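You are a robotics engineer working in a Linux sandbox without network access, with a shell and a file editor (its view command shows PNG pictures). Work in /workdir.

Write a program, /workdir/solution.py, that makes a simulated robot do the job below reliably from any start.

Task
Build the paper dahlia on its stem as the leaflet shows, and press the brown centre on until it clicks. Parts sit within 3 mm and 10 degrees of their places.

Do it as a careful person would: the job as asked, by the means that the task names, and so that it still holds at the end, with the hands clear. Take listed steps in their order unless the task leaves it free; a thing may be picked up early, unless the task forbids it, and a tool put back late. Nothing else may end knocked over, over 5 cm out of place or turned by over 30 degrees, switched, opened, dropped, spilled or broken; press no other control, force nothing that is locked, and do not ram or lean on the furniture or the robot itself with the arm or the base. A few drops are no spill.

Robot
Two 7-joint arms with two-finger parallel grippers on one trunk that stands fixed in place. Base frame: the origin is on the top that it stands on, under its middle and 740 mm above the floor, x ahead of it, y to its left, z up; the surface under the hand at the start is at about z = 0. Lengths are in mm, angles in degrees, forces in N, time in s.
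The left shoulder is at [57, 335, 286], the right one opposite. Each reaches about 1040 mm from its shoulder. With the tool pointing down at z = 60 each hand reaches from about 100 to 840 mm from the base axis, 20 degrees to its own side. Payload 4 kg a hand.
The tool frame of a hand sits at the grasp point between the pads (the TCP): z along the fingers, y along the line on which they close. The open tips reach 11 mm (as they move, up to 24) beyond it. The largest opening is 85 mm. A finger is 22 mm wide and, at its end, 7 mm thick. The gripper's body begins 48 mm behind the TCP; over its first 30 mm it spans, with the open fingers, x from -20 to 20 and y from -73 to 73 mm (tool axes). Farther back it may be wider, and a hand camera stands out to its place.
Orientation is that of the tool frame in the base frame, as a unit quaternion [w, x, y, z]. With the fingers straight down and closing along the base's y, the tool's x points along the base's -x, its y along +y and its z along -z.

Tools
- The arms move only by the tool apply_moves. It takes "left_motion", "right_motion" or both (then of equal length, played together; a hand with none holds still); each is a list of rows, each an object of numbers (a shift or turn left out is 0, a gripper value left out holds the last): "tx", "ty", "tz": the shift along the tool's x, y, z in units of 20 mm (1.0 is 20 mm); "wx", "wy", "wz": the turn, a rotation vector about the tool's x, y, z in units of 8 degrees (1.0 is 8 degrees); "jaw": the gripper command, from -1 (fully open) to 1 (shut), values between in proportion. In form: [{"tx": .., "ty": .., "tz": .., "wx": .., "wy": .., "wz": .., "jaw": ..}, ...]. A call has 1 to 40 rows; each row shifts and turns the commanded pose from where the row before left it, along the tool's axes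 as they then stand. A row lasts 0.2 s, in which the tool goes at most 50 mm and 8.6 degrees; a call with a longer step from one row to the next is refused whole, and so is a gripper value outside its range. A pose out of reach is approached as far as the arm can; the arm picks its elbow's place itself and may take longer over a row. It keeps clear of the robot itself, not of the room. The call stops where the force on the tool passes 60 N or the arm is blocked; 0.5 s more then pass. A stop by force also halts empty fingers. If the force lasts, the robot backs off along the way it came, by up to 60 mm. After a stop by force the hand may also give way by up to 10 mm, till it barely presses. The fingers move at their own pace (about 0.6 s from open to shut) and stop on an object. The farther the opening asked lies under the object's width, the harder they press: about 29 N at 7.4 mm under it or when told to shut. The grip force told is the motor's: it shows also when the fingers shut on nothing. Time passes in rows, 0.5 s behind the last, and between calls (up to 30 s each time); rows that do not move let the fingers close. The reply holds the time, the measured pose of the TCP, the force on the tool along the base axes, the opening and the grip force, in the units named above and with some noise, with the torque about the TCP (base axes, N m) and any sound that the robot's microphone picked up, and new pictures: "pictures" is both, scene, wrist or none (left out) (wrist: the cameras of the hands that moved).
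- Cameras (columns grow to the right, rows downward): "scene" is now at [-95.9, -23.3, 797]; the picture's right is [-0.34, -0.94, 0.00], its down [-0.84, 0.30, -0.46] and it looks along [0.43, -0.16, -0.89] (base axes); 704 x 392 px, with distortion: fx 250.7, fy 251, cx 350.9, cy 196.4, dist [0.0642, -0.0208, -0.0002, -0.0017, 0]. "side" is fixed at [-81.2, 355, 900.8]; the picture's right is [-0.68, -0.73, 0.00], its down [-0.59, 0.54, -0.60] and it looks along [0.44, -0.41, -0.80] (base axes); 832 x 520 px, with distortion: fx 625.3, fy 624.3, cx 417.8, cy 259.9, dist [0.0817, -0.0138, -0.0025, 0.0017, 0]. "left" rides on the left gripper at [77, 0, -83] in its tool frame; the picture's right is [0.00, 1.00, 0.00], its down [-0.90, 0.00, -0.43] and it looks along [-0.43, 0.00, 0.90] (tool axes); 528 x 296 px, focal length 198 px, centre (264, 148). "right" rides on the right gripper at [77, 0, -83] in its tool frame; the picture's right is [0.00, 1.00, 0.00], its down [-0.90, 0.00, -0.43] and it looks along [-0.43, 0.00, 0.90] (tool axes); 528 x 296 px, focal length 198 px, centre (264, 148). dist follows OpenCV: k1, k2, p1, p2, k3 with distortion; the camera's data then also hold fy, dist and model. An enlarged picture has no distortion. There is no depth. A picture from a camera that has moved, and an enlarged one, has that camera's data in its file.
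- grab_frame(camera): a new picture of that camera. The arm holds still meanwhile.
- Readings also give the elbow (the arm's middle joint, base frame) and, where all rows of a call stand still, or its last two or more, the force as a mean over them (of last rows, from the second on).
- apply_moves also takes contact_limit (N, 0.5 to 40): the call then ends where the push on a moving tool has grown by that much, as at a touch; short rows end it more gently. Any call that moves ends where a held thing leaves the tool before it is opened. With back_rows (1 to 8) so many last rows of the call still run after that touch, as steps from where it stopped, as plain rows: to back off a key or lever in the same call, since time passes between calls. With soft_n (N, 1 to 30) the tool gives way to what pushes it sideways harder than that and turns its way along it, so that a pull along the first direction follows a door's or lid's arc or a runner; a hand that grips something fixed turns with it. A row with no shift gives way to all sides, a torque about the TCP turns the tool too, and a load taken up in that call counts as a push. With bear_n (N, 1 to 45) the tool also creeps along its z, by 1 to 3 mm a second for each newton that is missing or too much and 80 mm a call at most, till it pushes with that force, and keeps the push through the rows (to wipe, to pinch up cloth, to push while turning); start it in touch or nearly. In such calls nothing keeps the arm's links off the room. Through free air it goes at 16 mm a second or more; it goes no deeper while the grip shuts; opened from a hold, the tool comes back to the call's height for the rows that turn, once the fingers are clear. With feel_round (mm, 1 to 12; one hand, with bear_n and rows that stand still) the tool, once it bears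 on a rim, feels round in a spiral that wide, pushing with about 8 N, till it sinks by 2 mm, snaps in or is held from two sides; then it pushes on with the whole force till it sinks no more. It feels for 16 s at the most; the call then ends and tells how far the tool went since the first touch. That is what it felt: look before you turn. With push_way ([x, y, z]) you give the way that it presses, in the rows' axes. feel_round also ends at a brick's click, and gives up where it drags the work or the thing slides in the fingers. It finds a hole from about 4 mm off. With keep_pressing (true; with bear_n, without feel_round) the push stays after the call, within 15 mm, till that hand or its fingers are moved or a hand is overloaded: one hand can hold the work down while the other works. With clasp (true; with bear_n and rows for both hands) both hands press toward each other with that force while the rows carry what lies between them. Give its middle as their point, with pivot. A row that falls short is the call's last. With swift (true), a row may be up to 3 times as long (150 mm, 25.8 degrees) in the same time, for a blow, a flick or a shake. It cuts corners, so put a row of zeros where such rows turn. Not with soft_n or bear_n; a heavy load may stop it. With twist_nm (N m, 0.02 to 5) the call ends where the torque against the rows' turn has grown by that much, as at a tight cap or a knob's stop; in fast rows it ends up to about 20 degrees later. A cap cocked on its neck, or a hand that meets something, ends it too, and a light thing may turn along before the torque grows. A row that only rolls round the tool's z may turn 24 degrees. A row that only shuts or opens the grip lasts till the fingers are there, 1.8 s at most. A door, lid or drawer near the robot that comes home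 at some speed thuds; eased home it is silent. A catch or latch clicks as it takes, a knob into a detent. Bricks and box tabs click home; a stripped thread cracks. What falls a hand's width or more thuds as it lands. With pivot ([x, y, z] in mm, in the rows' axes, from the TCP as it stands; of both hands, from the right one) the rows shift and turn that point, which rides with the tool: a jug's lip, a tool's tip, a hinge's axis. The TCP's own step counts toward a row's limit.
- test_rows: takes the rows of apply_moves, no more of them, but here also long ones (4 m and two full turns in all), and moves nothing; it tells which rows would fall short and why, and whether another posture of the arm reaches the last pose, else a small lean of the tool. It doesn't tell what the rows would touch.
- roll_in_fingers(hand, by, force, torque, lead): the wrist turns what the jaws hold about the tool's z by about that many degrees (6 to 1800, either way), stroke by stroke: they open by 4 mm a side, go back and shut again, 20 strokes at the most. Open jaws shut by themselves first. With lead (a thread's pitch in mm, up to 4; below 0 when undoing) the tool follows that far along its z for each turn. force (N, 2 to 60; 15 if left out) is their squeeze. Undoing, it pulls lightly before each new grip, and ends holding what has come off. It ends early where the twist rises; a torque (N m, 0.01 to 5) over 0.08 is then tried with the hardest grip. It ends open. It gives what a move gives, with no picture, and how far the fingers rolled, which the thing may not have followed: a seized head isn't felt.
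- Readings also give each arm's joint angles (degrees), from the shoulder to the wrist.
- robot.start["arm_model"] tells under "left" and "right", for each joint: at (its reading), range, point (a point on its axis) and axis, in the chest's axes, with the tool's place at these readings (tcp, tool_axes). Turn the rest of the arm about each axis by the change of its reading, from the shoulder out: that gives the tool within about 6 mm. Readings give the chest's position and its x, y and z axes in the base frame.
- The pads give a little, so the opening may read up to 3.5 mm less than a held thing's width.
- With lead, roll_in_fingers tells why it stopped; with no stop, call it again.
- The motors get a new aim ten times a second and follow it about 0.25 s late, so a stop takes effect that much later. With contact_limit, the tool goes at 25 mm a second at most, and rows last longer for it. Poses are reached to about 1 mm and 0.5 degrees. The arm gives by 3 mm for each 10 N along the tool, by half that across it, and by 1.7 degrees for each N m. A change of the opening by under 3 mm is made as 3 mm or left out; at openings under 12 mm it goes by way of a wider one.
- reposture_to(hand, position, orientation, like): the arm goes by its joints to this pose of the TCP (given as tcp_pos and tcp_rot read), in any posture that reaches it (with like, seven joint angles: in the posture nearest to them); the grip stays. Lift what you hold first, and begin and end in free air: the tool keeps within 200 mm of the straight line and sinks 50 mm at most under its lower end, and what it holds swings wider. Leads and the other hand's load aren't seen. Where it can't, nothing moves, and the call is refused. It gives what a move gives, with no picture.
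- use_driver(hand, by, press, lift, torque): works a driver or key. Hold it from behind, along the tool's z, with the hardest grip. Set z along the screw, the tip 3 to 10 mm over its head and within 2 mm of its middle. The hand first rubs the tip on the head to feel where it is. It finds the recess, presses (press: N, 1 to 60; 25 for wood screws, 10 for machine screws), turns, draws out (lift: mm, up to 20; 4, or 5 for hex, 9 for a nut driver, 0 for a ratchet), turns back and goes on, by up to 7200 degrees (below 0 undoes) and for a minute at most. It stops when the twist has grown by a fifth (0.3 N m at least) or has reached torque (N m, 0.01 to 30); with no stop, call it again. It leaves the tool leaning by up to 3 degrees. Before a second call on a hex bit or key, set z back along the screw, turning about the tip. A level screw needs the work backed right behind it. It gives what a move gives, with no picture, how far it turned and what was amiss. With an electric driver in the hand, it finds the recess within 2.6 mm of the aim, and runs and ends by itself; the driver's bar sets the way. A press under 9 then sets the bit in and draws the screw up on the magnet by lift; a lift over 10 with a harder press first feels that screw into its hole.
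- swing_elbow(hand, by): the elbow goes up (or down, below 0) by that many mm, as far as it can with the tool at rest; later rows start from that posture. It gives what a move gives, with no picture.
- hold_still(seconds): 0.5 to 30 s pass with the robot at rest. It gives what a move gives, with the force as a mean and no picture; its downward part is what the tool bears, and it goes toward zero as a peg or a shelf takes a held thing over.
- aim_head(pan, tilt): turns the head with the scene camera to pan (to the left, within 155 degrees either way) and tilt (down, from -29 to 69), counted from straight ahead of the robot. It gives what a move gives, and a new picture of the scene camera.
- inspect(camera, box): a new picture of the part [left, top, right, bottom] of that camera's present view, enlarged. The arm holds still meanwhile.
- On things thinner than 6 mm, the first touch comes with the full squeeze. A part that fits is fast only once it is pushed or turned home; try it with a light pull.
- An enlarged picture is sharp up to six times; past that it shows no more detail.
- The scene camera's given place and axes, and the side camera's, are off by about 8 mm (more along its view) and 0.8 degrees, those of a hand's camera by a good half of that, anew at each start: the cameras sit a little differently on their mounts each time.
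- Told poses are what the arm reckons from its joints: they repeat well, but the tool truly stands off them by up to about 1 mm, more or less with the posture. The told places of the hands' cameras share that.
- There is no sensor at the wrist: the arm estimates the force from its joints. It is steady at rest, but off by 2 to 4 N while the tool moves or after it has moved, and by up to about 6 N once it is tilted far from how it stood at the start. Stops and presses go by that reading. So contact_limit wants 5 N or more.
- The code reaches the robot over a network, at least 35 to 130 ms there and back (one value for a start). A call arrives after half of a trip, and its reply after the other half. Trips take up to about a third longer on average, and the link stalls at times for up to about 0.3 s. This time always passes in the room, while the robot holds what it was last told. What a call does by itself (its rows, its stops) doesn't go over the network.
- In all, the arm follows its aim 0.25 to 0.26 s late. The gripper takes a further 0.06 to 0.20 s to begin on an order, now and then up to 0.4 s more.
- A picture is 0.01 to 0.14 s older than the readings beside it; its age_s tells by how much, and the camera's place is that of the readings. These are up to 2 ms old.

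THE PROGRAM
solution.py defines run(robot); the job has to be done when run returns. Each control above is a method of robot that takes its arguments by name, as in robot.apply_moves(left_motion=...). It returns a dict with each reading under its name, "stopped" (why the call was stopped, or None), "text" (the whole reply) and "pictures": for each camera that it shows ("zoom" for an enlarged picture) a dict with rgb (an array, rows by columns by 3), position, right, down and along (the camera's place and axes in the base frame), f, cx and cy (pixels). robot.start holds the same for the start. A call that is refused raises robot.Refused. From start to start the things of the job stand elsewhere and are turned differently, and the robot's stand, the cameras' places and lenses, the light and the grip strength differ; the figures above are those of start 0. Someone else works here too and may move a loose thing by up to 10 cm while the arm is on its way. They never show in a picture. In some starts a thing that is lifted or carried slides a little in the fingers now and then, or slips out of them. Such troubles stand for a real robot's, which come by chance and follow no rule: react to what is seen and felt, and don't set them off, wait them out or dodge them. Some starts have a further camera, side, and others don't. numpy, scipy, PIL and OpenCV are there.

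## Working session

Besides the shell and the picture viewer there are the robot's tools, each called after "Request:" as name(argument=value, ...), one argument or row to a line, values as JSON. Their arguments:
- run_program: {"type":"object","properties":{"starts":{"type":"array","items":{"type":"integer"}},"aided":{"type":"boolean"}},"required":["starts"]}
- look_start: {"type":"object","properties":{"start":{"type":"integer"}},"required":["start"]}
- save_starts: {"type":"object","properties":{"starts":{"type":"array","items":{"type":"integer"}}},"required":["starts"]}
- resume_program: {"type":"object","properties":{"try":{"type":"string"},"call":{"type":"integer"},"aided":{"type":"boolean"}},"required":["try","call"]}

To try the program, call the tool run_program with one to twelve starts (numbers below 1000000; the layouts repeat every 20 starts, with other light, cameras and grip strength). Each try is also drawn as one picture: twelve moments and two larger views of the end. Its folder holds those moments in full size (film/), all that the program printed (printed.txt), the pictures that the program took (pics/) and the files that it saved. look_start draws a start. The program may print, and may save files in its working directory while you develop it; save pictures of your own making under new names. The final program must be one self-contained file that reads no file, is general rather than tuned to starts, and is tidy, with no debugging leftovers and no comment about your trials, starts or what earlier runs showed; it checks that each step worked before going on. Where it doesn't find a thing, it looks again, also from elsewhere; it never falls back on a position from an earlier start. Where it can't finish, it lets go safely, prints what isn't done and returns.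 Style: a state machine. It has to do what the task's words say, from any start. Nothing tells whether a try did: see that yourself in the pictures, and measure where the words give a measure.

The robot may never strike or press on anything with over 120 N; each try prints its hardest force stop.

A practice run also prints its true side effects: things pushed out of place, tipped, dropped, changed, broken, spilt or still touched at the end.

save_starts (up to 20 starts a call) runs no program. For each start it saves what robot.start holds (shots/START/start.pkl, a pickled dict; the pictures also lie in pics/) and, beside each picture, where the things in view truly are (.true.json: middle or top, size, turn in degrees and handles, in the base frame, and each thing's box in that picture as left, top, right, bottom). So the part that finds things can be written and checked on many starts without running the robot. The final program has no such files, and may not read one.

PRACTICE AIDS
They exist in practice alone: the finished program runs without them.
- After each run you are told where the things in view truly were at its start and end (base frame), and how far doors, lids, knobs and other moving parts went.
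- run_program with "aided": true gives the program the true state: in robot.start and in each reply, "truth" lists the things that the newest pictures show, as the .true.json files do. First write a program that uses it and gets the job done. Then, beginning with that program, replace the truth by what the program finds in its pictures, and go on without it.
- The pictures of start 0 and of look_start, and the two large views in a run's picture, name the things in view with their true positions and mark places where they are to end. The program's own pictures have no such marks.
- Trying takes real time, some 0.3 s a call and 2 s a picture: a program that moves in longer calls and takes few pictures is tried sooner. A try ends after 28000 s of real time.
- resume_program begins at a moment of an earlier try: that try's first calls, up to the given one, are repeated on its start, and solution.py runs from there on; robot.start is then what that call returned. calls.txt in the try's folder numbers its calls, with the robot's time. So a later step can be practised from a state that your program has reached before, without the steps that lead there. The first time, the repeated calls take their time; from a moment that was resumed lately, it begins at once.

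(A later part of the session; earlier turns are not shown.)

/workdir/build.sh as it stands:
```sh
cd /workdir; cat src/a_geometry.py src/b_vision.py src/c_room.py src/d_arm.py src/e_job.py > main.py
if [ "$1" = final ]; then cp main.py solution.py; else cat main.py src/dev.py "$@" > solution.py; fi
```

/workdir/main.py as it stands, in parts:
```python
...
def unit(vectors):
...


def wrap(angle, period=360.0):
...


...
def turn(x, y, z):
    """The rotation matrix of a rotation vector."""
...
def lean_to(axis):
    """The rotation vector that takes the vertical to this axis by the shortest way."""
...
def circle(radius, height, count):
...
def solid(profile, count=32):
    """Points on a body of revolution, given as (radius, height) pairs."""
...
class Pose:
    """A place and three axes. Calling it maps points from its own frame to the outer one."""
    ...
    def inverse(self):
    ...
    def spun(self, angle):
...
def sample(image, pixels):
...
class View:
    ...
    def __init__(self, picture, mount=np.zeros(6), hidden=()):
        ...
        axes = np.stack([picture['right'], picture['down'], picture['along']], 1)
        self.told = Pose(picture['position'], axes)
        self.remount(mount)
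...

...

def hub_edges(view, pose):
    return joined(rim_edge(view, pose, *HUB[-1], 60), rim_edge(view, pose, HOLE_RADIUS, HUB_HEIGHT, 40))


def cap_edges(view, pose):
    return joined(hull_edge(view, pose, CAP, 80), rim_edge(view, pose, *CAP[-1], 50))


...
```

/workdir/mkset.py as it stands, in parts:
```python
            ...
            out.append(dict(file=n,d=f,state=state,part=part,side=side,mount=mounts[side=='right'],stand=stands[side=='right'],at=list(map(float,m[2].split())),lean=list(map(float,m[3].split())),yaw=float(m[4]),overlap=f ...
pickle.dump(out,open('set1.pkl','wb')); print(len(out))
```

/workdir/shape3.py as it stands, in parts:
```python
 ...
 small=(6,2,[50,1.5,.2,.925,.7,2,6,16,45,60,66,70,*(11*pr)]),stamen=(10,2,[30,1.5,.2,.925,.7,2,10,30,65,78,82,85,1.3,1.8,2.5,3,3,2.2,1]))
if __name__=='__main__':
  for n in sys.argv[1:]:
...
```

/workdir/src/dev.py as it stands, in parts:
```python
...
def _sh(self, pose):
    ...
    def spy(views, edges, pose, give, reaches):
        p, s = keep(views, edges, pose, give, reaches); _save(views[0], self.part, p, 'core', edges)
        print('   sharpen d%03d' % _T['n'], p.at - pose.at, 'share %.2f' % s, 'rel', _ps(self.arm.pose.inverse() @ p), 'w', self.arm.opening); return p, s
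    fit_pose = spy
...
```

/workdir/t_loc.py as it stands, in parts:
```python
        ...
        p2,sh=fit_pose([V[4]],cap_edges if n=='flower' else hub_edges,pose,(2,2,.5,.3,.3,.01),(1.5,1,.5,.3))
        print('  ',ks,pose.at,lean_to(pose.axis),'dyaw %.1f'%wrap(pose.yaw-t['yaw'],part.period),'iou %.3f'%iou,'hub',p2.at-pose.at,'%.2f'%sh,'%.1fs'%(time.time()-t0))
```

View /tmp/m.png

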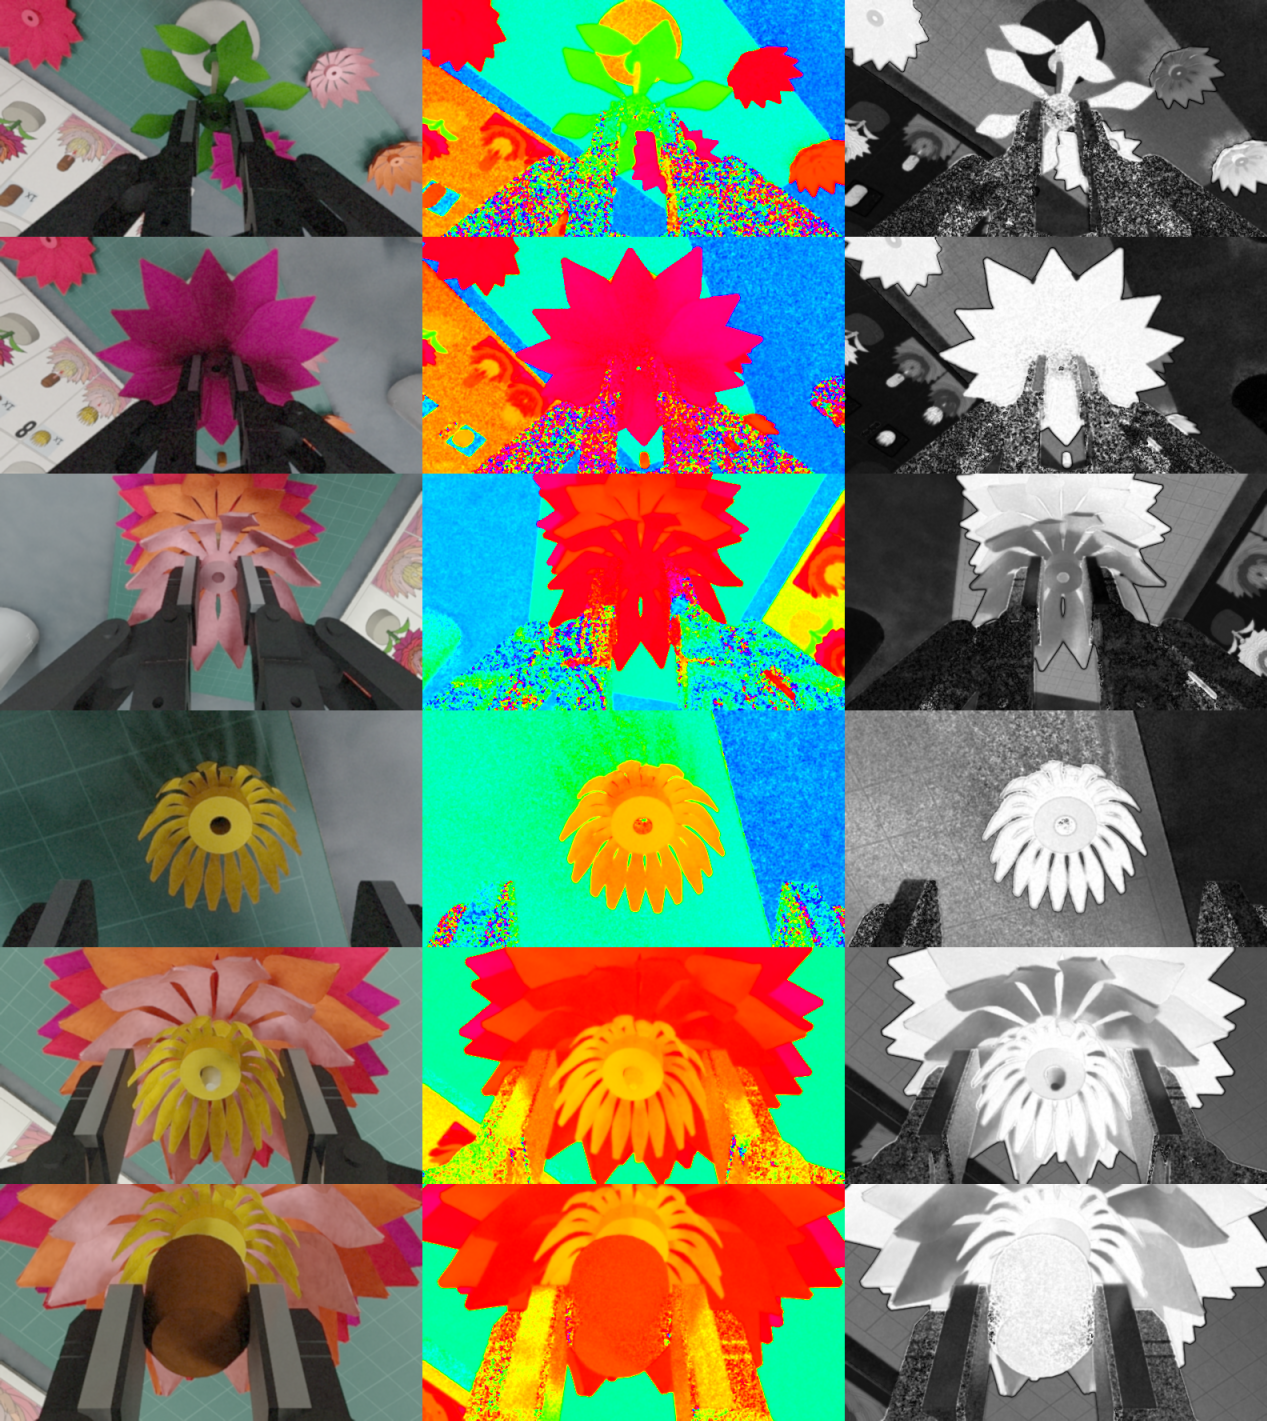

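```bash
cd /workdir; cp -r src src_v1; python3 - <<'EOF'
import re
p='src/b_vision.py'; s=open(p).read()
s=s.replace('''def hub_edges(view, pose):
    return joined(rim_edge(view, pose, *HUB[-1], 60), rim_edge(view, pose, HOLE_RADIUS, HUB_HEIGHT, 40))


def cap_edges(view, pose):
    return joined(hull_edge(view, pose, CAP, 80), rim_edge(view, pose, *CAP[-1], 50))
''','''def petal_edge(view, pose, part):
    """Model points on the outline of the petals, with its normals in the picture."""
    roots, tips = (part.faces[:, ends].reshape(-1, 3) for ends in ([0, 3], [1, 2]))
    points = np.vstack([roots + share * (tips - roots) for share in (0.25, 0.75)])
    normals = unit(view.project(pose(tips)) - view.project(pose(roots)))[:, ::-1] * [1, -1]
    normals, pixels = np.vstack([normals, normals]), view.project(pose(points))
    covered = view.draw(pose(part.faces), [pose(solid(part.core))])
    free = sample(covered, pixels + 2.5 * normals) + sample(covered, pixels - 2.5 * normals)
    outline = np.abs(free - 1) < 0.3
    return points[outline], normals[outline]


def part_edges(part):
    def edges(view, pose):
        if not part.is_ring:
            return joined(hull_edge(view, pose, CAP, 100), rim_edge(view, pose, *CAP[-1], 40))
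        return joined(petal_edge(view, pose, part), rim_edge(view, pose, *HUB[-1], 30),
                      rim_edge(view, pose, HOLE_RADIUS, HUB_HEIGHT, 15))
    return edges
''')
open(p,'w').write(s)
EOF
sh build.sh
cat > t_edge.py <<'EOF'
import sys,pickle,json,cv2,numpy as np,time
from main import *
np.set_printoptions(precision=1,suppress=True,linewidth=200)
S=pickle.load(open('set1.pkl','rb')); P={p.name:p for p in LEAFLET_ORDER}
def load(s):
    c=json.load(open(s['file'][:-3]+'json')); c['rgb']=cv2.imread(s['file'])[:,:,::-1]
    hand=Pose(c['position'],np.stack([c['right'],c['down'],c['along']],1))@HAND_CAMERA.inverse()
    part=P[s['part']]; w={'grasp':part.grip.opened,'verify':85}.get(s['state'],part.grip.width-1)
    return View(c,np.array(s['mount']),[hand(b) for b in finger_bodies(w)]),hand,part
def show(view,part,pose,name):
    im=(255*(view.image/255)**.6).astype(np.uint8)[:,:,::-1].copy(); im=cv2.resize(im,None,fx=2,fy=2)
    pts=view.project(pose(part_edges(part)(view,pose)[0]))
    for p in pts[view.shows(pts)]: cv2.circle(im,tuple(int(x) for x in np.round((p*2+.5)*4)),4,(255,255,0),-1,shift=2)
    cv2.imwrite(name,im)
if __name__=='__main__':
  last=None
  for s in S:
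    view,hand,part=load(s)
    pose=Pose(s['at'],turn(*s['lean'],0)).spun(s['yaw'])
    if pose.tilt>100: pose=hand@last
    t=time.time()
    p,share=fit_pose([view],part_edges(part),pose,(2,2,2,5,5,5),(3,2,1,.6))
    last=hand.inverse()@p
    c,yaw,tilt,z=s['truth']
    foot=p(part.points)[:,2].min()
    print(s['d'][14:21],s['state'][:5],part.name[:7].ljust(7),s['side'][0],'share %.2f'%share,'tilt %.1f/%.0f (was %.1f)'%(p.tilt,tilt,pose.tilt),'dyaw %.1f'%wrap(p.yaw-yaw,part.period),'dz %.1f (was %.1f)'%(foot-z[0],pose(part.points)[:,2].min()-z[0]),'rel',last.at,lean_to(last.axis)[:2],'stand',(p.at-s['stand'])[:2] if s['state'] in('seat','verify') else '','%.2fs'%(time.time()-t))
    show(view,part,p,'/tmp/e_%s.jpg'%s['d'][14:21].replace('/','_'))
EOF
python3 t_edge.py
```

```text
26/d003 grasp calyx   l share 0.70 tilt 0.5/0 (was 1.7) dyaw -0.2 dz -1.9 (was 1.3) rel [  1.4   0.1 -72.6] [-0.3 -0.6] stand  0.03s
26/d005 lift calyx   l share 0.69 tilt 0.9/0 (was 2.1) dyaw -1.0 dz -2.2 (was -3.0) rel [  0.6   0.  -30.9] [ 0.3 -1.3] stand  0.02s
26/d008 align calyx   l share 0.71 tilt 2.6/2 (was 1.7) dyaw -0.7 dz 0.5 (was -0.2) rel [  0.7   0.1 -31. ] [ 0.4 -1.5] stand  0.02s
26/d011 align calyx   l share 0.63 tilt 0.6/0 (was 1.0) dyaw -0.5 dz -1.5 (was -2.4) rel [  0.8   0.4 -31. ] [ 0.8 -0.8] stand  0.02s
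26/d014 seat calyx   l share 0.62 tilt 1.2/1 (was 6.7) dyaw -0.4 dz -0.2 (was -2.1) rel [  0.7  -0.2 -31.1] [ 0.6 -0.2] stand [-0.4  0.1] 0.02s
26/d017 verif calyx   l share 0.58 tilt 0.6/0 (was 1.2) dyaw 0.0 dz -3.6 (was -3.0) rel [   0.3   -0.6 -153.4] [-0.5 -0.6] stand [0.5 0.4] 0.02s
26/d018 seat calyx   l share 0.67 tilt 1.8/1 (was 1.8) dyaw 0.7 dz -1.3 (was -3.4) rel [  0.    0.3 -29.9] [-0.2  1.9] stand [0.1 1.1] 0.02s
26/d021 seat calyx   l share 0.56 tilt 4.4/2 (was 7.4) dyaw -1.2 dz -2.3 (was -7.8) rel [  0.6  -1.  -30.8] [-4.1  1.3] stand [1.3 0.8] 0.02s
26/d024 verif calyx   l share 0.58 tilt 0.7/0 (was 2.2) dyaw 0.2 dz -3.9 (was -1.8) rel [   0.4    0.6 -154.5] [ 0.1 -0.7] stand [-0.1  0.4] 0.02s
26/d025 seat calyx   l share 0.64 tilt 2.9/2 (was 1.6) dyaw 0.5 dz -0.8 (was -1.6) rel [ -0.2   0.2 -30.2] [-0.2  2.8] stand [-0.5  0.7] 0.02s
26/d028 seat calyx   l share 0.54 tilt 3.9/2 (was 6.9) dyaw -1.1 dz -1.5 (was -4.9) rel [  0.5  -1.1 -31. ] [-3.7  1.5] stand [1.1 0.6] 0.02s
26/d031 seat calyx   l share 0.50 tilt 16.5/2 (was 11.6) dyaw -6.1 dz -13.9 (was -14.2) rel [  0.9  -3.8 -32. ] [-15.9  -4.4] stand [ 3.1 -1. ] 0.02s
26/d034 verif calyx   l share 0.59 tilt 0.3/0 (was 0.6) dyaw 0.2 dz -3.5 (was -2.7) rel [   0.2    0.3 -153.5] [-0.   0.3] stand [0.6 0.7] 0.03s
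26/d035 seat calyx   l share 0.61 tilt 2.1/1 (was 1.4) dyaw -0.2 dz -0.2 (was -1.2) rel [ -1.4   0.2 -29.9] [-0.1  2.6] stand [-0.2  1.3] 0.02s
26/d038 seat calyx   l share 0.57 tilt 5.6/1 (was 12.0) dyaw -1.9 dz -1.6 (was -11.2) rel [ -0.5  -1.2 -30.6] [-5.5  0.6] stand [1.3 0.8] 0.02s
26/d041 verif calyx   l share 0.57 tilt 0.5/0 (was 2.1) dyaw 0.4 dz -3.6 (was -2.3) rel [   0.6   -0.2 -153.4] [-0.6 -0.6] stand [0.2 0.6] 0.02s
26/d042 seat calyx   l share 0.63 tilt 1.3/0 (was 2.0) dyaw -0.2 dz -1.8 (was -2.3) rel [  0.1   0.  -30.1] [-0.   1.2] stand [-0.2  1.4] 0.02s
26/d045 seat calyx   l share 0.53 tilt 2.4/0 (was 6.6) dyaw -4.7 dz -1.0 (was -5.8) rel [  0.7  -2.8 -29.2] [-1.1 -2.4] stand [ 2.4 -0.6] 0.02s
26/d048 verif calyx   l share 0.60 tilt 0.4/0 (was 1.2) dyaw -0.0 dz -3.6 (was -2.2) rel [   0.5    0.1 -154. ] [-0.4 -0.1] stand [0.1 1.2] 0.02s
26/d051 grasp largest l share 1.00 tilt 0.3/0 (was 0.5) dyaw 0.1 dz 1.4 (was -1.6) rel [ -2.8   0.  -69.7] [-0.4  0.3] stand  0.02s
26/d053 lift largest l share 0.69 tilt 0.1/0 (was 1.5) dyaw -2.4 dz -3.4 (was -0.8) rel [  1.6   0.2 -33.1] [-0.3 -0.1] stand  0.02s
26/d056 align largest l share 0.96 tilt 0.6/0 (was 0.8) dyaw -0.4 dz 1.6 (was 0.6) rel [ -1.7  -0.1 -28.3] [-0.2 -0. ] stand  0.02s
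26/d059 align largest l share 0.95 tilt 0.5/1 (was 0.2) dyaw 0.1 dz 2.3 (was 1.4) rel [ -1.7   0.  -28.3] [-0.3 -0. ] stand  0.02s
26/d062 align largest l share 0.93 tilt 0.6/1 (was 0.4) dyaw -0.4 dz 2.6 (was 1.4) rel [ -1.7  -0.  -28.3] [-0.2 -0. ] stand  0.02s
26/d065 seat largest l share 0.82 tilt 0.6/1 (was 0.5) dyaw -0.4 dz 2.9 (was 1.9) rel [ -1.7  -0.  -28.2] [-0.1 -0.1] stand [-0.4 -0.1] 0.02s
26/d068 verif largest l share 0.95 tilt 0.3/0 (was 0.9) dyaw -0.4 dz 1.5 (was -1.0) rel [   0.1   -0.2 -149.3] [0.2 0.3] stand [-0.7 -0.3] 0.02s
26/d071 grasp large p r share 0.97 tilt 0.4/0 (was 1.2) dyaw 0.2 dz 0.4 (was -0.7) rel [ -1.1   0.3 -70.7] [-0.5 -0.6] stand  0.02s
26/d073 lift large p r share 0.90 tilt 1.1/0 (was 0.4) dyaw -0.3 dz -0.3 (was -0.7) rel [ -0.5   0.2 -28.5] [-0.1  0.2] stand  0.02s
26/d075 align large p r share 0.86 tilt 0.7/0 (was 0.5) dyaw -0.2 dz 0.4 (was 0.3) rel [ -0.5  -0.  -28.4] [-0.4  0.1] stand  0.02s
26/d077 align large p r share 0.83 tilt 1.2/0 (was 0.1) dyaw -0.1 dz 0.6 (was 0.8) rel [ -0.4   0.  -28.5] [-0.2  0.2] stand  0.02s
26/d079 seat large p r share 0.79 tilt 0.9/0 (was 1.1) dyaw -0.0 dz 0.3 (was 1.1) rel [ -0.2  -0.  -28.5] [-0.1 -0.1] stand [-0.7  0.1] 0.02s
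26/d081 verif large p r share 0.87 tilt 0.2/0 (was 1.3) dyaw 0.4 dz -0.4 (was 1.4) rel [   0.3   -0.1 -149.1] [0.2 0.1] stand [-0.7  0.1] 0.02s
26/d084 grasp medium  r share 0.96 tilt 0.4/0 (was 1.0) dyaw -0.1 dz -0.4 (was 1.5) rel [  1.2  -0.1 -72.7] [0.5 1.4] stand  0.02s
26/d086 lift medium  r share 0.92 tilt 0.5/1 (was 0.9) dyaw -0.1 dz 0.3 (was 0.1) rel [ -0.5   0.2 -28.9] [0.  1.2] stand  0.02s
26/d088 align medium  r share 0.94 tilt 0.9/1 (was 0.2) dyaw 0.0 dz 0.3 (was 0.2) rel [ -0.6   0.  -28.8] [-0.2  1.1] stand  0.02s
26/d090 align medium  r share 0.91 tilt 1.0/1 (was 0.9) dyaw -0.4 dz -0.2 (was -0.3) rel [ -0.6   0.1 -28.8] [-0.2  1.1] stand  0.02s
26/d093 seat medium  r share 0.83 tilt 1.2/1 (was 0.3) dyaw -0.3 dz -0.1 (was -0.8) rel [ -0.6  -0.  -28.9] [-0.3  1.4] stand [-0.4  0.6] 0.02s
26/d095 verif medium  r share 0.91 tilt 0.3/0 (was 0.8) dyaw -0.2 dz -1.1 (was -2.3) rel [  -0.5   -0.7 -149.8] [-0.1  0.6] stand [-0.3  0.5] 0.02s
26/d098 grasp small p r share 0.68 tilt 1.1/0 (was 0.6) dyaw -0.1 dz -0.6 (was -0.9) rel [  2.8   1.7 -71.8] [ 0.3 -0.9] stand  0.03s
26/d100 lift small p r share 0.71 tilt 3.2/2 (was 0.8) dyaw 1.0 dz 0.6 (was 0.3) rel [  3.    0.1 -30.6] [-0.3 -3.6] stand  0.03s
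26/d103 align small p r share 0.62 tilt 2.1/2 (was 1.6) dyaw 0.4 dz 0.1 (was -0.2) rel [  3.2   0.3 -31.1] [ 1.3 -2.5] stand  0.03s
26/d106 align small p r share 0.61 tilt 14.0/16 (was 5.2) dyaw 3.1 dz 10.5 (was 10.5) rel [  4.1   0.8 -31.9] [ 3.4 -3.9] stand  0.03s
26/d109 align small p r share 0.62 tilt 1.9/2 (was 0.5) dyaw 0.6 dz 0.6 (was -0.9) rel [  3.5   0.3 -31.6] [ 1.  -2.5] stand  0.03s
26/d112 align small p r share 0.60 tilt 12.7/15 (was 4.5) dyaw 2.4 dz 9.9 (was 8.4) rel [  4.3   0.7 -32.1] [ 3.2 -4.1] stand  0.03s
26/d115 align small p r share 0.65 tilt 2.5/3 (was 1.6) dyaw -0.1 dz 0.6 (was -0.6) rel [  3.5   0.3 -31.5] [ 0.9 -2.7] stand  0.03s
26/d118 align small p r share 0.56 tilt 5.0/16 (was 3.5) dyaw 5.5 dz 7.9 (was 7.6) rel [  7.5   2.  -36.3] [12.  -3.1] stand  0.03s
26/d121 align small p r share 0.74 tilt 5.5/4 (was 1.2) dyaw 0.2 dz 2.5 (was 2.0) rel [  3.4  -0.1 -30.9] [-0.4 -3.9] stand  0.03s
26/d124 align small p r share 0.75 tilt 4.0/3 (was 2.8) dyaw 0.3 dz 1.3 (was 0.9) rel [  3.4  -0.1 -31. ] [-0.2 -4. ] stand  0.03s
26/d127 align small p r share 0.67 tilt 1.6/1 (was 0.8) dyaw 0.1 dz 0.6 (was -0.2) rel [  2.5  -0.2 -30.2] [-1.  -2.6] stand  0.02s
26/d130 seat small p r share 0.69 tilt 0.9/1 (was 0.3) dyaw 1.0 dz -0.1 (was -0.7) rel [  3.    0.  -30.8] [-0.  -3.6] stand [-0.5 -0.2] 0.02s
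26/d133 verif small p r share 0.70 tilt 1.1/0 (was 0.5) dyaw 0.4 dz -2.8 (was -2.0) rel [   0.9   -0.3 -151.6] [-0.  -1.2] stand [-0.4 -0.3] 0.02s
26/d136 grasp stamen  l share 0.87 tilt 0.2/0 (was 1.6) dyaw 0.3 dz -1.3 (was -0.7) rel [  4.1  -0.9 -79. ] [-0.9 -0.9] stand  0.04s
26/d139 grasp stamen  l share 0.88 tilt 0.4/0 (was 0.7) dyaw 0.3 dz -1.2 (was 0.9) rel [  0.5   0.2 -75.5] [-0.3  0.5] stand  0.04s
26/d142 grasp stamen  l share 0.86 tilt 0.5/0 (was 0.5) dyaw 0.3 dz -1.8 (was -1.1) rel [  1.3  -0.2 -76.6] [ 0.2 -0.2] stand  0.04s
26/d145 grasp stamen  l share 0.87 tilt 0.9/0 (was 0.1) dyaw 0.3 dz -2.0 (was -1.4) rel [  2.8  -4.1 -77.7] [ 0.7 -1.3] stand  0.04s
26/d148 grasp stamen  l share 0.88 tilt 0.7/0 (was 0.9) dyaw 0.3 dz -1.6 (was 0.1) rel [  3.6  -4.9 -80.8] [-0.2 -0.4] stand  0.04s
26/d151 grasp stamen  l share 0.88 tilt 0.6/0 (was 0.6) dyaw 0.4 dz -1.4 (was -0.5) rel [  2.6   2.5 -75.8] [ 0.3 -1.5] stand  0.04s
26/d154 grasp stamen  l share 0.87 tilt 0.7/0 (was 0.5) dyaw 0.4 dz -1.6 (was -0.8) rel [  2.9  -0.2 -78. ] [ 0.6 -1.2] stand  0.04s
26/d157 grasp stamen  l share 0.91 tilt 0.6/0 (was 0.9) dyaw 0.4 dz -1.5 (was -0.0) rel [  2.1  -0.4 -76.4] [ 0.  -0.9] stand  0.04s
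26/d160 grasp stamen  l share 0.87 tilt 0.2/0 (was 0.8) dyaw 0.3 dz -1.5 (was 0.4) rel [  2.8  -2.4 -79.3] [-0.5  0.6] stand  0.04s
26/d163 grasp stamen  l share 0.85 tilt 0.2/0 (was 1.1) dyaw 0.2 dz -1.2 (was -0.5) rel [  2.7   0.6 -77.3] [-0.2 -0.5] stand  0.04s
26/d166 grasp stamen  l share 0.88 tilt 0.5/0 (was 0.5) dyaw 0.2 dz -1.6 (was -1.0) rel [  3.6   1.7 -78.2] [-0.3 -0.8] stand  0.04s
31/d003 grasp calyx   l share 0.69 tilt 0.9/0 (was 2.0) dyaw 0.0 dz -2.1 (was -2.9) rel [  1.3   1.2 -77.3] [1. 1.] stand  0.02s
31/d005 lift calyx   l share 0.65 tilt 0.7/1 (was 0.5) dyaw 0.6 dz -1.3 (was -1.0) rel [  1.9  -0.2 -30.5] [-1.  2.] stand  0.02s
31/d008 align calyx   l share 0.68 tilt 0.9/1 (was 1.0) dyaw 0.0 dz -1.3 (was -0.3) rel [  2.   -0.3 -30.6] [-1.2  1.7] stand  0.02s
31/d011 align calyx   l share 0.69 tilt 1.4/1 (was 1.2) dyaw 0.3 dz -1.0 (was -0.1) rel [  2.   -0.3 -30.6] [-1.4  1.8] stand  0.02s
31/d014 seat calyx   l share 0.56 tilt 1.1/2 (was 0.9) dyaw 0.4 dz -0.9 (was -0.2) rel [  2.1  -0.4 -30.6] [-0.9  1.6] stand [1.1 1.5] 0.03s
31/d016 verif calyx   l share 0.57 tilt 0.2/0 (was 0.9) dyaw -0.3 dz -3.6 (was -1.8) rel [   0.9    0.2 -153.3] [-0.3  0.1] stand [0.6 0.5] 0.02s
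31/d019 grasp largest l share 1.00 tilt 0.6/0 (was 1.2) dyaw 0.5 dz 0.4 (was -2.0) rel [  0.5  -1.8 -71. ] [ 0.1 -0. ] stand  0.02s
31/d021 lift largest l share 0.92 tilt 1.2/1 (was 1.8) dyaw 0.2 dz 1.7 (was -0.4) rel [  0.5  -0.1 -29.3] [0.  0.3] stand  0.02s
31/d023 align largest l share 0.93 tilt 1.1/1 (was 1.3) dyaw 0.2 dz 1.6 (was -0.5) rel [  0.4  -0.1 -29.3] [0.  0.4] stand  0.02s
31/d026 align largest l share 0.94 tilt 0.6/1 (was 0.2) dyaw 0.4 dz 1.5 (was -0.6) rel [  0.5  -0.2 -29.3] [-0.   0.3] stand  0.02s
31/d029 align largest l share 0.92 tilt 0.1/0 (was 1.0) dyaw -0.1 dz 0.2 (was -2.1) rel [  0.5  -0.1 -29.3] [-0.   0.3] stand  0.02s
31/d032 seat largest l share 0.88 tilt 0.2/0 (was 1.1) dyaw -0.1 dz 0.9 (was -1.5) rel [  0.4  -0.2 -29.2] [-0.1  0.3] stand [-0.2 -0.2] 0.02s
31/d035 verif largest l share 0.95 tilt 0.5/0 (was 1.9) dyaw 0.0 dz 1.2 (was -3.1) rel [  -1.4   -1.1 -149.2] [-0.3  0.8] stand [-0.3 -0.9] 0.02s
31/d038 grasp large p r share 1.00 tilt 0.3/0 (was 0.9) dyaw -0.4 dz 0.1 (was -0.7) rel [  0.3  -0.9 -69.4] [-0.9 -0.1] stand  0.02s
31/d040 lift large p r share 0.95 tilt 0.5/1 (was 0.7) dyaw 0.0 dz 1.2 (was 0.7) rel [  1.1   0.1 -26.7] [ 0.1 -0.8] stand  0.02s
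31/d042 align large p r share 0.83 tilt 0.7/0 (was 0.4) dyaw 0.1 dz 0.3 (was 1.2) rel [  1.   -0.  -26.9] [ 0.3 -0.6] stand  0.02s
31/d044 align large p r share 0.86 tilt 1.3/0 (was 0.4) dyaw -0.4 dz -0.3 (was 0.6) rel [  1.   0. -27.] [ 0.2 -0.4] stand  0.02s
31/d046 align large p r share 0.83 tilt 0.9/0 (was 0.3) dyaw -0.3 dz -0.6 (was 0.3) rel [  1.    0.1 -27.1] [ 0.3 -0.4] stand  0.02s
31/d048 seat large p r share 0.80 tilt 0.3/0 (was 0.9) dyaw -0.4 dz 0.2 (was 2.0) rel [  1.3  -0.1 -26.5] [-0.1 -1.3] stand [-0.4 -0.1] 0.02s
31/d051 seat large p r share 0.47 tilt 5.6/0 (was 6.7) dyaw 5.9 dz 1.6 (was 0.4) rel [ -5.6   1.2 -25.1] [-1.6 -6.3] stand [-4.7  6. ] 0.02s
31/d054 seat large p r share 0.49 tilt 8.3/1 (was 8.5) dyaw 6.5 dz 0.6 (was -2.0) rel [ -5.6   1.  -24.9] [-1.9 -8.9] stand [-4.5  5.8] 0.02s
31/d057 verif large p r share 0.94 tilt 0.2/0 (was 0.7) dyaw 0.2 dz -0.3 (was 4.3) rel [  -1.    -0.1 -147.6] [0.4 0. ] stand [-0.9 -0.4] 0.02s
31/d060 verif large p r share 0.93 tilt 0.1/0 (was 0.2) dyaw 0.4 dz -0.1 (was 4.6) rel [  -1.9    0.5 -147.1] [ 0.1 -0. ] stand [-0.6 -0.1] 0.02s
31/d063 verif large p r share 0.94 tilt 0.0/0 (was 1.0) dyaw 0.3 dz -0.1 (was 4.1) rel [  -1.7   -0.5 -147.8] [-0.4  0.1] stand [-0.3  0.2] 0.02s
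31/d066 verif large p r share 0.92 tilt 0.1/0 (was 1.3) dyaw 0.4 dz -0.1 (was 4.0) rel [  -0.     0.5 -146.9] [-0.2 -0.1] stand [-0.2  0.2] 0.02s
31/d069 verif large p r share 0.92 tilt 0.1/0 (was 1.1) dyaw -0.4 dz -0.2 (was 4.7) rel [  -1.9   -0.4 -147.6] [-0.2  0.2] stand [-0.2  0.3] 0.02s
31/d072 verif large p r share 0.92 tilt 0.1/0 (was 1.4) dyaw -0.2 dz -0.1 (was 5.0) rel [  -1.6   -1.4 -148.2] [-0.3 -0.1] stand [-0.9 -0.7] 0.02s
37/d003 grasp calyx   l share 0.69 tilt 12.7/14 (was 13.5) dyaw 0.8 dz 7.1 (was 6.0) rel [  0.5   0.4 -73.7] [1.8 0.3] stand  0.02s
37/d005 lift calyx   l share 0.67 tilt 11.9/14 (was 13.5) dyaw 1.0 dz 6.7 (was 6.5) rel [  2.4   0.3 -30.1] [1.1 1.3] stand  0.02s
37/d007 align calyx   l share 0.68 tilt 0.9/1 (was 1.4) dyaw -0.3 dz -1.6 (was -1.0) rel [  2.3  -0.  -30.2] [-0.6  1.5] stand  0.02s
37/d010 align calyx   l share 0.70 tilt 0.7/1 (was 0.8) dyaw -0.3 dz -0.8 (was 0.1) rel [  2.4   0.  -30.2] [-0.6  1.3] stand  0.02s
37/d013 align calyx   l share 0.73 tilt 0.9/2 (was 0.4) dyaw -0.1 dz 0.1 (was 1.0) rel [  2.4   0.  -30.2] [-0.6  1.4] stand  0.02s
37/d016 align calyx   l share 0.71 tilt 0.5/1 (was 0.6) dyaw 0.4 dz -0.7 (was 0.3) rel [  2.4  -0.  -30.3] [-0.7  1.4] stand  0.02s
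37/d019 seat calyx   l share 0.67 tilt 0.8/1 (was 1.1) dyaw 0.3 dz -1.2 (was -1.0) rel [  2.3  -0.1 -30.2] [-0.7  1.7] stand [1.  1.8] 0.02s
37/d021 verif calyx   l share 0.57 tilt 0.1/0 (was 1.9) dyaw -0.2 dz -2.9 (was -0.2) rel [   0.5    0.7 -152.4] [-0.2 -0.1] stand [0.8 0.8] 0.02s
37/d024 grasp largest l share 0.15 tilt 2.6/0 (was 0.9) dyaw -1.2 dz -4.5 (was -3.4) rel [ -0.8  -2.2 -76.3] [1.4 2.2] stand  0.02s
37/d027 grasp largest r share 0.98 tilt 0.3/0 (was 0.7) dyaw -0.2 dz 1.3 (was -1.4) rel [ -3.3   4.  -69. ] [ 0.4 -0.1] stand  0.02s
37/d029 lift largest r share 0.95 tilt 0.2/0 (was 0.9) dyaw 0.2 dz 0.9 (was -0.9) rel [  0.1   0.1 -27.9] [-0.3 -0.1] stand  0.02s
37/d032 align largest r share 0.94 tilt 0.4/1 (was 0.6) dyaw 0.1 dz 1.6 (was -0.7) rel [  0.1   0.1 -27.9] [-0.4  0.1] stand  0.02s
37/d035 align largest r share 0.97 tilt 0.4/1 (was 0.2) dyaw 0.1 dz 1.6 (was -0.4) rel [  0.1   0.1 -27.9] [-0.4  0.1] stand  0.02s
37/d038 seat largest r share 0.78 tilt 0.9/1 (was 1.6) dyaw 0.2 dz 2.1 (was -1.0) rel [  0.1   0.1 -27.6] [-0.3 -0.1] stand [0.8 0.4] 0.02s
37/d041 verif largest r share 0.92 tilt 0.4/0 (was 2.4) dyaw -0.5 dz 0.9 (was -3.9) rel [  -0.     1.3 -148.3] [-0.3  0. ] stand [0.2 1. ] 0.02s
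37/d044 grasp large p r share 0.98 tilt 0.4/0 (was 1.3) dyaw 0.0 dz 0.0 (was -1.2) rel [  0.1  -0.3 -70.6] [-0.3 -0.7] stand  0.02s
37/d046 lift large p r share 0.90 tilt 0.4/1 (was 0.7) dyaw -0.2 dz 1.2 (was 0.4) rel [  1.3   0.1 -28.8] [-0.6 -0.8] stand  0.02s
37/d048 align large p r share 0.87 tilt 0.5/0 (was 0.3) dyaw 0.1 dz 0.5 (was 0.1) rel [  1.5  -0.1 -28.8] [-0.9 -1. ] stand  0.02s
37/d050 align large p r share 0.83 tilt 0.2/0 (was 0.2) dyaw 0.2 dz 0.7 (was 0.6) rel [  1.4  -0.  -28.7] [-0.5 -1.1] stand  0.02s
37/d052 seat large p r share 0.87 tilt 0.2/1 (was 0.6) dyaw 0.3 dz 0.9 (was 1.7) rel [  1.6   0.1 -28.7] [-0.4 -1.2] stand [-0.4  0.3] 0.02s
37/d054 verif large p r share 0.92 tilt 0.3/0 (was 1.3) dyaw -0.2 dz -0.6 (was 1.3) rel [  -0.1    1.4 -149.4] [0.1 0.3] stand [-0.3  0.4] 0.02s
37/d057 grasp medium  r share 0.99 tilt 0.4/0 (was 0.7) dyaw 0.0 dz -0.9 (was -1.1) rel [  0.6  -2.  -75.5] [-0.  -3.9] stand  0.02s
37/d059 lift medium  r share 0.94 tilt 0.3/0 (was 0.5) dyaw -0.0 dz -0.3 (was -0.3) rel [  2.1  -0.1 -30.5] [-0.6 -4.1] stand  0.02s
37/d061 align medium  r share 0.89 tilt 0.5/0 (was 0.1) dyaw 0.2 dz -0.0 (was -0.6) rel [  2.   -0.2 -30.2] [-0.6 -4.3] stand  0.02s
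37/d063 align medium  r share 0.87 tilt 0.7/0 (was 0.2) dyaw 0.3 dz -0.4 (was -0.9) rel [  2.    0.  -30.2] [-0.3 -4.3] stand  0.02s
37/d065 align medium  r share 0.92 tilt 0.2/0 (was 0.1) dyaw 0.4 dz -0.2 (was -0.9) rel [  2.   -0.1 -30. ] [-0.7 -4.6] stand  0.02s
37/d067 align medium  r share 0.86 tilt 0.9/1 (was 0.2) dyaw -0.3 dz 0.3 (was -0.0) rel [  2.1  -0.1 -30.2] [-0.4 -4.3] stand  0.02s
37/d069 align medium  r share 0.88 tilt 0.5/0 (was 0.6) dyaw 0.3 dz 0.3 (was -0.5) rel [  2.  -0. -30.] [-0.6 -4.5] stand  0.02s
37/d071 align medium  r share 0.88 tilt 1.0/1 (was 0.2) dyaw 0.4 dz -0.3 (was -0.7) rel [  2.   -0.  -30.2] [-0.3 -4.3] stand  0.02s
37/d073 seat medium  r share 0.76 tilt 1.7/1 (was 0.2) dyaw -0.5 dz 1.2 (was -0.8) rel [  1.6   0.1 -30.2] [-0.  -3.5] stand [1.1 0.2] 0.02s
37/d076 seat medium  r share 0.84 tilt 1.7/1 (was 1.1) dyaw 0.1 dz 1.0 (was 0.5) rel [  1.5   0.  -30.2] [-0.2 -3.4] stand [0.7 0.1] 0.02s
37/d078 verif medium  r share 0.93 tilt 0.5/0 (was 0.5) dyaw -0.2 dz -1.2 (was -1.2) rel [  -0.4    0.6 -150.3] [-0.2  0.6] stand [0.1 0.1] 0.02s
37/d081 grasp small p r share 0.73 tilt 1.3/0 (was 0.3) dyaw 0.5 dz -1.0 (was -1.4) rel [ -0.3   3.5 -73.4] [ 1.5 -1.4] stand  0.03s
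37/d083 lift small p r share 0.60 tilt 2.0/0 (was 0.4) dyaw -1.2 dz 0.1 (was -0.4) rel [  0.3  -0.1 -29.1] [-1.5  0.1] stand  0.03s
37/d086 align small p r share 0.64 tilt 3.1/1 (was 2.3) dyaw -1.1 dz -0.4 (was 0.0) rel [  1.    0.  -29.8] [-0.5 -1.7] stand  0.03s
37/d089 align small p r share 0.63 tilt 1.2/1 (was 0.5) dyaw 0.1 dz -1.4 (was -0.2) rel [  1.9   0.2 -30.9] [ 0.4 -2.3] stand  0.03s
37/d091 align small p r share 0.69 tilt 1.8/1 (was 0.4) dyaw 0.2 dz -2.2 (was -0.9) rel [  2.    0.1 -31.1] [ 0.2 -2.5] stand  0.03s
37/d093 align small p r share 0.69 tilt 1.9/1 (was 0.7) dyaw 0.9 dz -0.9 (was 0.7) rel [  1.7   0.1 -30.9] [ 0.  -2.2] stand  0.03s
37/d096 align small p r share 0.57 tilt 1.2/1 (was 0.4) dyaw -0.6 dz -1.5 (was -0.4) rel [  2.    0.2 -31.4] [ 1.1 -1.9] stand  0.03s
37/d100 grasp small p r share 0.72 tilt 1.7/0 (was 0.4) dyaw -0.4 dz -2.2 (was -1.6) rel [  1.7  -0.3 -73.2] [ 0.7 -1.2] stand  0.03s
37/d102 lift small p r share 0.69 tilt 2.4/1 (was 0.7) dyaw 0.3 dz -2.6 (was -0.7) rel [  2.2  -0.  -31.1] [-0.7 -2.1] stand  0.03s
37/d107 grasp small p l share 0.72 tilt 0.7/0 (was 1.2) dyaw -0.2 dz -1.4 (was -3.9) rel [  0.4   1.8 -72.9] [-1.2 -0.3] stand  0.03s
37/d109 lift small p l share 0.63 tilt 2.4/1 (was 2.3) dyaw 1.5 dz -1.0 (was -1.2) rel [ -0.7   0.2 -32.1] [ 1.2 -0.5] stand  0.03s
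37/d112 align small p l share 0.79 tilt 3.0/1 (was 1.0) dyaw 1.5 dz -1.3 (was 0.2) rel [  0.2   0.2 -32.9] [ 0.5 -1.8] stand  0.03s
37/d115 align small p l share 0.69 tilt 1.2/1 (was 0.9) dyaw -0.7 dz -0.7 (was -0.3) rel [ -0.4   0.1 -32.4] [-0.3 -1.3] stand  0.03s
37/d118 seat small p l share 0.60 tilt 1.1/1 (was 0.7) dyaw 1.1 dz -0.8 (was -0.8) rel [ -0.7   0.  -32.2] [ 1.  -0.5] stand [0.6 0.2] 0.03s
37/d121 verif small p l share 0.74 tilt 1.0/0 (was 0.2) dyaw 0.2 dz -3.1 (was -2.0) rel [   1.2    0.8 -153.3] [-0.7 -0.7] stand [0.8 0.5] 0.02s
37/d124 grasp stamen  l share 0.94 tilt 38.3/38 (was 35.8) dyaw -3.7 dz 9.0 (was 10.1) rel [-10.    1.  -74.7] [ 0.2 32.2] stand  0.04s
37/d126 lift stamen  l share 0.84 tilt 35.9/36 (was 37.3) dyaw -4.3 dz 8.8 (was 11.4) rel [ -7.6  -1.2 -31.7] [-2.7 31.3] stand  0.03s
37/d128 set_d stamen  l share 0.87 tilt 1.0/1 (was 1.3) dyaw 0.4 dz -0.7 (was 0.5) rel [ -7.3  -1.  -32.1] [-2.6 31.7] stand  0.03s
37/d132 grasp stamen  l share 0.90 tilt 0.6/0 (was 3.6) dyaw -0.1 dz -1.6 (was -3.8) rel [  2.1   3.1 -78.5] [ 2.4 -5.2] stand  0.04s
37/d134 lift stamen  l share 0.85 tilt 2.5/2 (was 0.7) dyaw -0.4 dz -1.1 (was -0.5) rel [  3.5   1.3 -33.1] [ 2.7 -5.3] stand  0.04s
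37/d137 align stamen  l share 0.86 tilt 1.3/2 (was 3.0) dyaw -0.3 dz -1.6 (was -1.6) rel [  4.    1.3 -33.5] [ 2.8 -6.9] stand  0.04s
37/d140 align stamen  l share 0.88 tilt 2.9/3 (was 1.9) dyaw -0.3 dz -1.0 (was -1.2) rel [  3.3   1.4 -33. ] [ 3.1 -5.1] stand  0.04s
37/d143 align stamen  l share 0.88 tilt 1.8/1 (was 0.4) dyaw 0.1 dz -1.4 (was -1.4) rel [  3.5   1.4 -33.1] [ 3.  -5.2] stand  0.04s
37/d146 seat stamen  l share 0.87 tilt 2.2/1 (was 1.9) dyaw 0.0 dz -1.6 (was -2.9) rel [  3.7   1.8 -32.9] [ 4.  -5.2] stand [1.1 1.5] 0.04s
37/d149 verif stamen  l share 0.82 tilt 0.5/0 (was 3.2) dyaw -0.1 dz -3.2 (was -3.8) rel [  -0.     0.9 -153.5] [-0.  -0.4] stand [0.  0.7] 0.04s
37/d152 grasp brown c l share 1.00 tilt 0.5/0 (was 0.6) dyaw 0.5 dz -0.5 (was -1.1) rel [  0.3  -1.9 -82.1] [-0.5 -0.1] stand  0.03s
37/d154 lift brown c l share 0.99 tilt 2.4/2 (was 2.3) dyaw -0.4 dz 0.1 (was 0.1) rel [ -0.    0.7 -38.1] [ 1.9 -0.2] stand  0.02s
37/d156 align brown c l share 0.97 tilt 1.7/2 (was 0.3) dyaw -0.5 dz -0.2 (was 2.3) rel [ -0.3   0.1 -40.3] [ 0.2 -0.2] stand  0.03s
38/d015 grasp calyx   l share 0.68 tilt 0.6/0 (was 0.5) dyaw 0.1 dz -1.5 (was 0.2) rel [  3.4   0.5 -74.3] [ 0.3 -0.3] stand  0.03s
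38/d017 lift calyx   l share 0.66 tilt 3.8/2 (was 1.6) dyaw 1.2 dz 0.2 (was 1.8) rel [  1.8   0.7 -30.2] [ 2.9 -3.4] stand  0.02s
38/d019 align calyx   l share 0.63 tilt 3.3/1 (was 1.0) dyaw 0.5 dz -0.8 (was 1.0) rel [  2.    0.6 -30.1] [ 2.4 -3.6] stand  0.02s
38/d022 align calyx   l share 0.65 tilt 2.7/1 (was 0.8) dyaw 0.4 dz -2.3 (was -0.8) rel [  2.    0.7 -30.2] [ 2.2 -3.6] stand  0.02s
38/d025 align calyx   l share 0.63 tilt 2.2/1 (was 0.5) dyaw -0.4 dz -0.6 (was 1.0) rel [  1.    0.1 -29.6] [-1.   0.3] stand  0.02s
38/d028 align calyx   l share 0.70 tilt 2.6/0 (was 0.6) dyaw 0.9 dz -1.5 (was 0.4) rel [  2.    0.6 -30.2] [ 2.2 -3.4] stand  0.02s
38/d031 seat calyx   l share 0.53 tilt 1.7/0 (was 9.8) dyaw 0.4 dz -1.2 (was -8.0) rel [  1.7   0.4 -29.7] [ 1.3 -3.1] stand [2.1 0.8] 0.02s
38/d034 seat calyx   l share 0.41 tilt 21.9/0 (was 21.0) dyaw 3.8 dz -22.5 (was -20.7) rel [ -1.5   5.1 -35.3] [18.9  9.2] stand [-2.1  4.7] 0.03s
38/d037 verif calyx   l share 0.57 tilt 0.5/0 (was 0.5) dyaw -0.3 dz -3.3 (was -1.2) rel [   2.5   -0.  -154.1] [-0.8 -0.3] stand [1.1 1.2] 0.03s
38/d040 grasp largest l share 1.00 tilt 0.4/0 (was 0.7) dyaw 0.1 dz 1.1 (was -0.9) rel [ -0.7  -1.1 -70.9] [-0.3 -0.2] stand  0.02s
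38/d044 grasp largest l share 1.00 tilt 0.4/0 (was 0.7) dyaw 0.3 dz 1.4 (was -1.2) rel [ -1.5   0.8 -71.6] [0.2 0.2] stand  0.02s
38/d046 lift largest l share 0.97 tilt 0.7/1 (was 1.8) dyaw 0.1 dz 2.0 (was -0.4) rel [ -1.3   0.1 -28.6] [-0. -0.] stand  0.02s
38/d048 align largest l share 0.94 tilt 1.0/1 (was 1.6) dyaw -0.2 dz 1.8 (was -0.3) rel [ -1.5   0.  -28.4] [-0.  -0.1] stand  0.02s
38/d051 align largest l share 0.93 tilt 1.1/1 (was 0.6) dyaw 0.3 dz 2.1 (was 0.5) rel [ -1.5   0.  -28.5] [-0.1 -0.2] stand  0.02s
38/d054 seat largest l share 0.89 tilt 1.0/1 (was 0.4) dyaw 0.4 dz 2.5 (was 0.5) rel [ -1.5  -0.  -28.4] [ 0.  -0.1] stand [ 0.3 -0.4] 0.02s
38/d057 verif largest l share 0.93 tilt 0.4/0 (was 1.9) dyaw 0.4 dz 1.4 (was -2.0) rel [  -0.5    0.4 -147.9] [0.1 0.3] stand [-0.1 -0.8] 0.02s
38/d060 grasp large p r share 0.99 tilt 0.4/0 (was 0.9) dyaw -0.4 dz 0.3 (was -0.7) rel [ -0.9  -1.1 -71.2] [-0.1  0.1] stand  0.02s
38/d062 lift large p r share 0.91 tilt 3.0/2 (was 2.4) dyaw 0.2 dz 2.9 (was 2.4) rel [ -0.6   0.  -28.5] [0.1 2.5] stand  0.02s
38/d064 align large p r share 0.89 tilt 0.6/0 (was 0.2) dyaw -0.3 dz 1.1 (was 1.0) rel [ -0.7  -0.1 -28.5] [0.2 2.7] stand  0.02s
38/d066 align large p r share 0.88 tilt 0.5/1 (was 0.1) dyaw -0.2 dz 0.8 (was 0.7) rel [ -0.7  -0.1 -28.4] [0.2 2.6] stand  0.02s
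38/d068 seat large p r share 0.84 tilt 0.0/1 (was 0.1) dyaw -0.3 dz 1.7 (was 1.9) rel [ -0.5  -0.1 -28.3] [0.2 2.2] stand [0. 0.] 0.02s
38/d070 verif large p r share 0.89 tilt 0.4/0 (was 1.2) dyaw 0.1 dz -0.3 (was 0.3) rel [   0.4   -0.1 -149.1] [-0.3  0.6] stand [0.3 0. ] 0.02s
38/d073 grasp medium  r share 0.97 tilt 0.6/0 (was 0.7) dyaw 0.3 dz -0.4 (was -0.9) rel [  1.6   1.6 -75.1] [-0.2 -7.4] stand  0.02s
38/d075 lift medium  r share 0.97 tilt 1.1/1 (was 1.6) dyaw 0.1 dz 0.4 (was 0.4) rel [  0.4  -0.1 -31.3] [ 0.  -8.6] stand  0.02s
38/d077 align medium  r share 0.97 tilt 1.2/1 (was 1.4) dyaw -0.2 dz 0.6 (was 0.7) rel [  0.4  -0.3 -31.4] [-0.2 -8.5] stand  0.02s
38/d079 align medium  r share 0.91 tilt 1.0/1 (was 0.3) dyaw -0.2 dz 0.7 (was 0.8) rel [  0.3  -0.3 -31.4] [-0.1 -8.5] stand  0.02s
38/d081 seat medium  r share 0.87 tilt 0.7/1 (was 0.1) dyaw -0.6 dz 0.5 (was 0.2) rel [  0.4  -0.4 -31.4] [-0.2 -8.7] stand [-0.1 -0. ] 0.02s
38/d083 verif medium  r share 0.91 tilt 0.5/0 (was 0.2) dyaw 0.3 dz -1.1 (was -1.4) rel [   0.5   -0.9 -149.7] [-0.3 -0. ] stand [-0.3 -0.3] 0.02s
38/d086 grasp small p r share 0.67 tilt 1.1/0 (was 1.0) dyaw -0.1 dz -0.6 (was 0.4) rel [  1.3  -0.3 -71.9] [ 0.5 -0.9] stand  0.03s
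38/d088 lift small p r share 0.63 tilt 0.9/1 (was 2.3) dyaw 0.2 dz 0.1 (was -0.7) rel [  0.1  -0.2 -30.1] [-1.3 -0.5] stand  0.03s
38/d091 align small p r share 0.67 tilt 1.9/0 (was 0.8) dyaw 0.0 dz 0.3 (was -1.4) rel [ -0.4  -0.1 -29.6] [-0.1 -1. ] stand  0.03s
38/d094 align small p r share 0.60 tilt 1.0/1 (was 0.2) dyaw -0.1 dz 0.4 (was -0.7) rel [ -0.3  -0.  -29.7] [ 0.2 -0.9] stand  0.03s
38/d097 seat small p r share 0.60 tilt 1.0/1 (was 0.5) dyaw -0.2 dz -0.2 (was -2.1) rel [ -0.3  -0.5 -29.8] [-0.6 -0.9] stand [-0.2 -0.1] 0.03s
38/d100 verif small p r share 0.70 tilt 1.0/0 (was 0.1) dyaw -0.1 dz -2.8 (was -2.4) rel [   1.     0.1 -151.2] [-0.2 -1.1] stand [ 0.8 -0.5] 0.03s
38/d103 grasp stamen  l share 0.52 tilt 18.7/0 (was 2.5) dyaw 3.4 dz -2.6 (was -2.7) rel [ -8.3   0.8 -76.2] [ 8.4 18.4] stand  0.04s
38/d106 grasp stamen  l share 0.92 tilt 1.2/0 (was 2.1) dyaw 0.3 dz -1.5 (was -0.3) rel [ -0.1   0.5 -75.4] [0.4 2. ] stand  0.04s
38/d109 grasp stamen  l share 0.90 tilt 1.2/0 (was 1.4) dyaw 0.4 dz -1.7 (was -0.2) rel [ -0.8  -0.6 -77.7] [1.  2.6] stand  0.04s
38/d112 grasp stamen  l share 0.54 tilt 9.5/0 (was 2.8) dyaw 1.0 dz -0.2 (was -1.8) rel [ -2.4  -2.9 -74.5] [ 3.3 11. ] stand  0.04s
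38/d115 grasp stamen  l share 0.85 tilt 0.2/0 (was 2.5) dyaw 0.4 dz -0.6 (was -1.4) rel [  4.3  -0.7 -72.3] [0.3 2. ] stand  0.04s
38/d118 grasp stamen  l share 0.92 tilt 0.9/0 (was 2.4) dyaw 0.4 dz -1.7 (was -2.0) rel [  1.4  -4.4 -77.9] [-0.9  1.7] stand  0.04s
38/d121 grasp stamen  l share 0.89 tilt 0.8/0 (was 2.5) dyaw 0.3 dz -1.2 (was -1.4) rel [ -1.6   0.6 -73.4] [0.3 2.4] stand  0.04s
38/d124 grasp stamen  l share 0.88 tilt 0.6/0 (was 2.6) dyaw 0.3 dz -1.0 (was -0.8) rel [ -0.5  -1.7 -78.7] [-0.1  2.1] stand  0.04s
38/d127 grasp stamen  l share 0.34 tilt 20.7/0 (was 2.5) dyaw 3.7 dz -6.6 (was -2.6) rel [ -4.3   3.6 -75.6] [11.6 18.4] stand  0.04s
38/d130 grasp stamen  l share 0.86 tilt 0.8/0 (was 0.9) dyaw 0.4 dz -1.6 (was -1.2) rel [  2.1  -1.3 -78.6] [ 0.1 -1.7] stand  0.04s
38/d133 grasp stamen  l share 0.89 tilt 0.8/0 (was 1.9) dyaw 0.5 dz -1.9 (was -0.9) rel [  7.7  -0.7 -77.2] [ 0.1 -2.3] stand  0.04s
```

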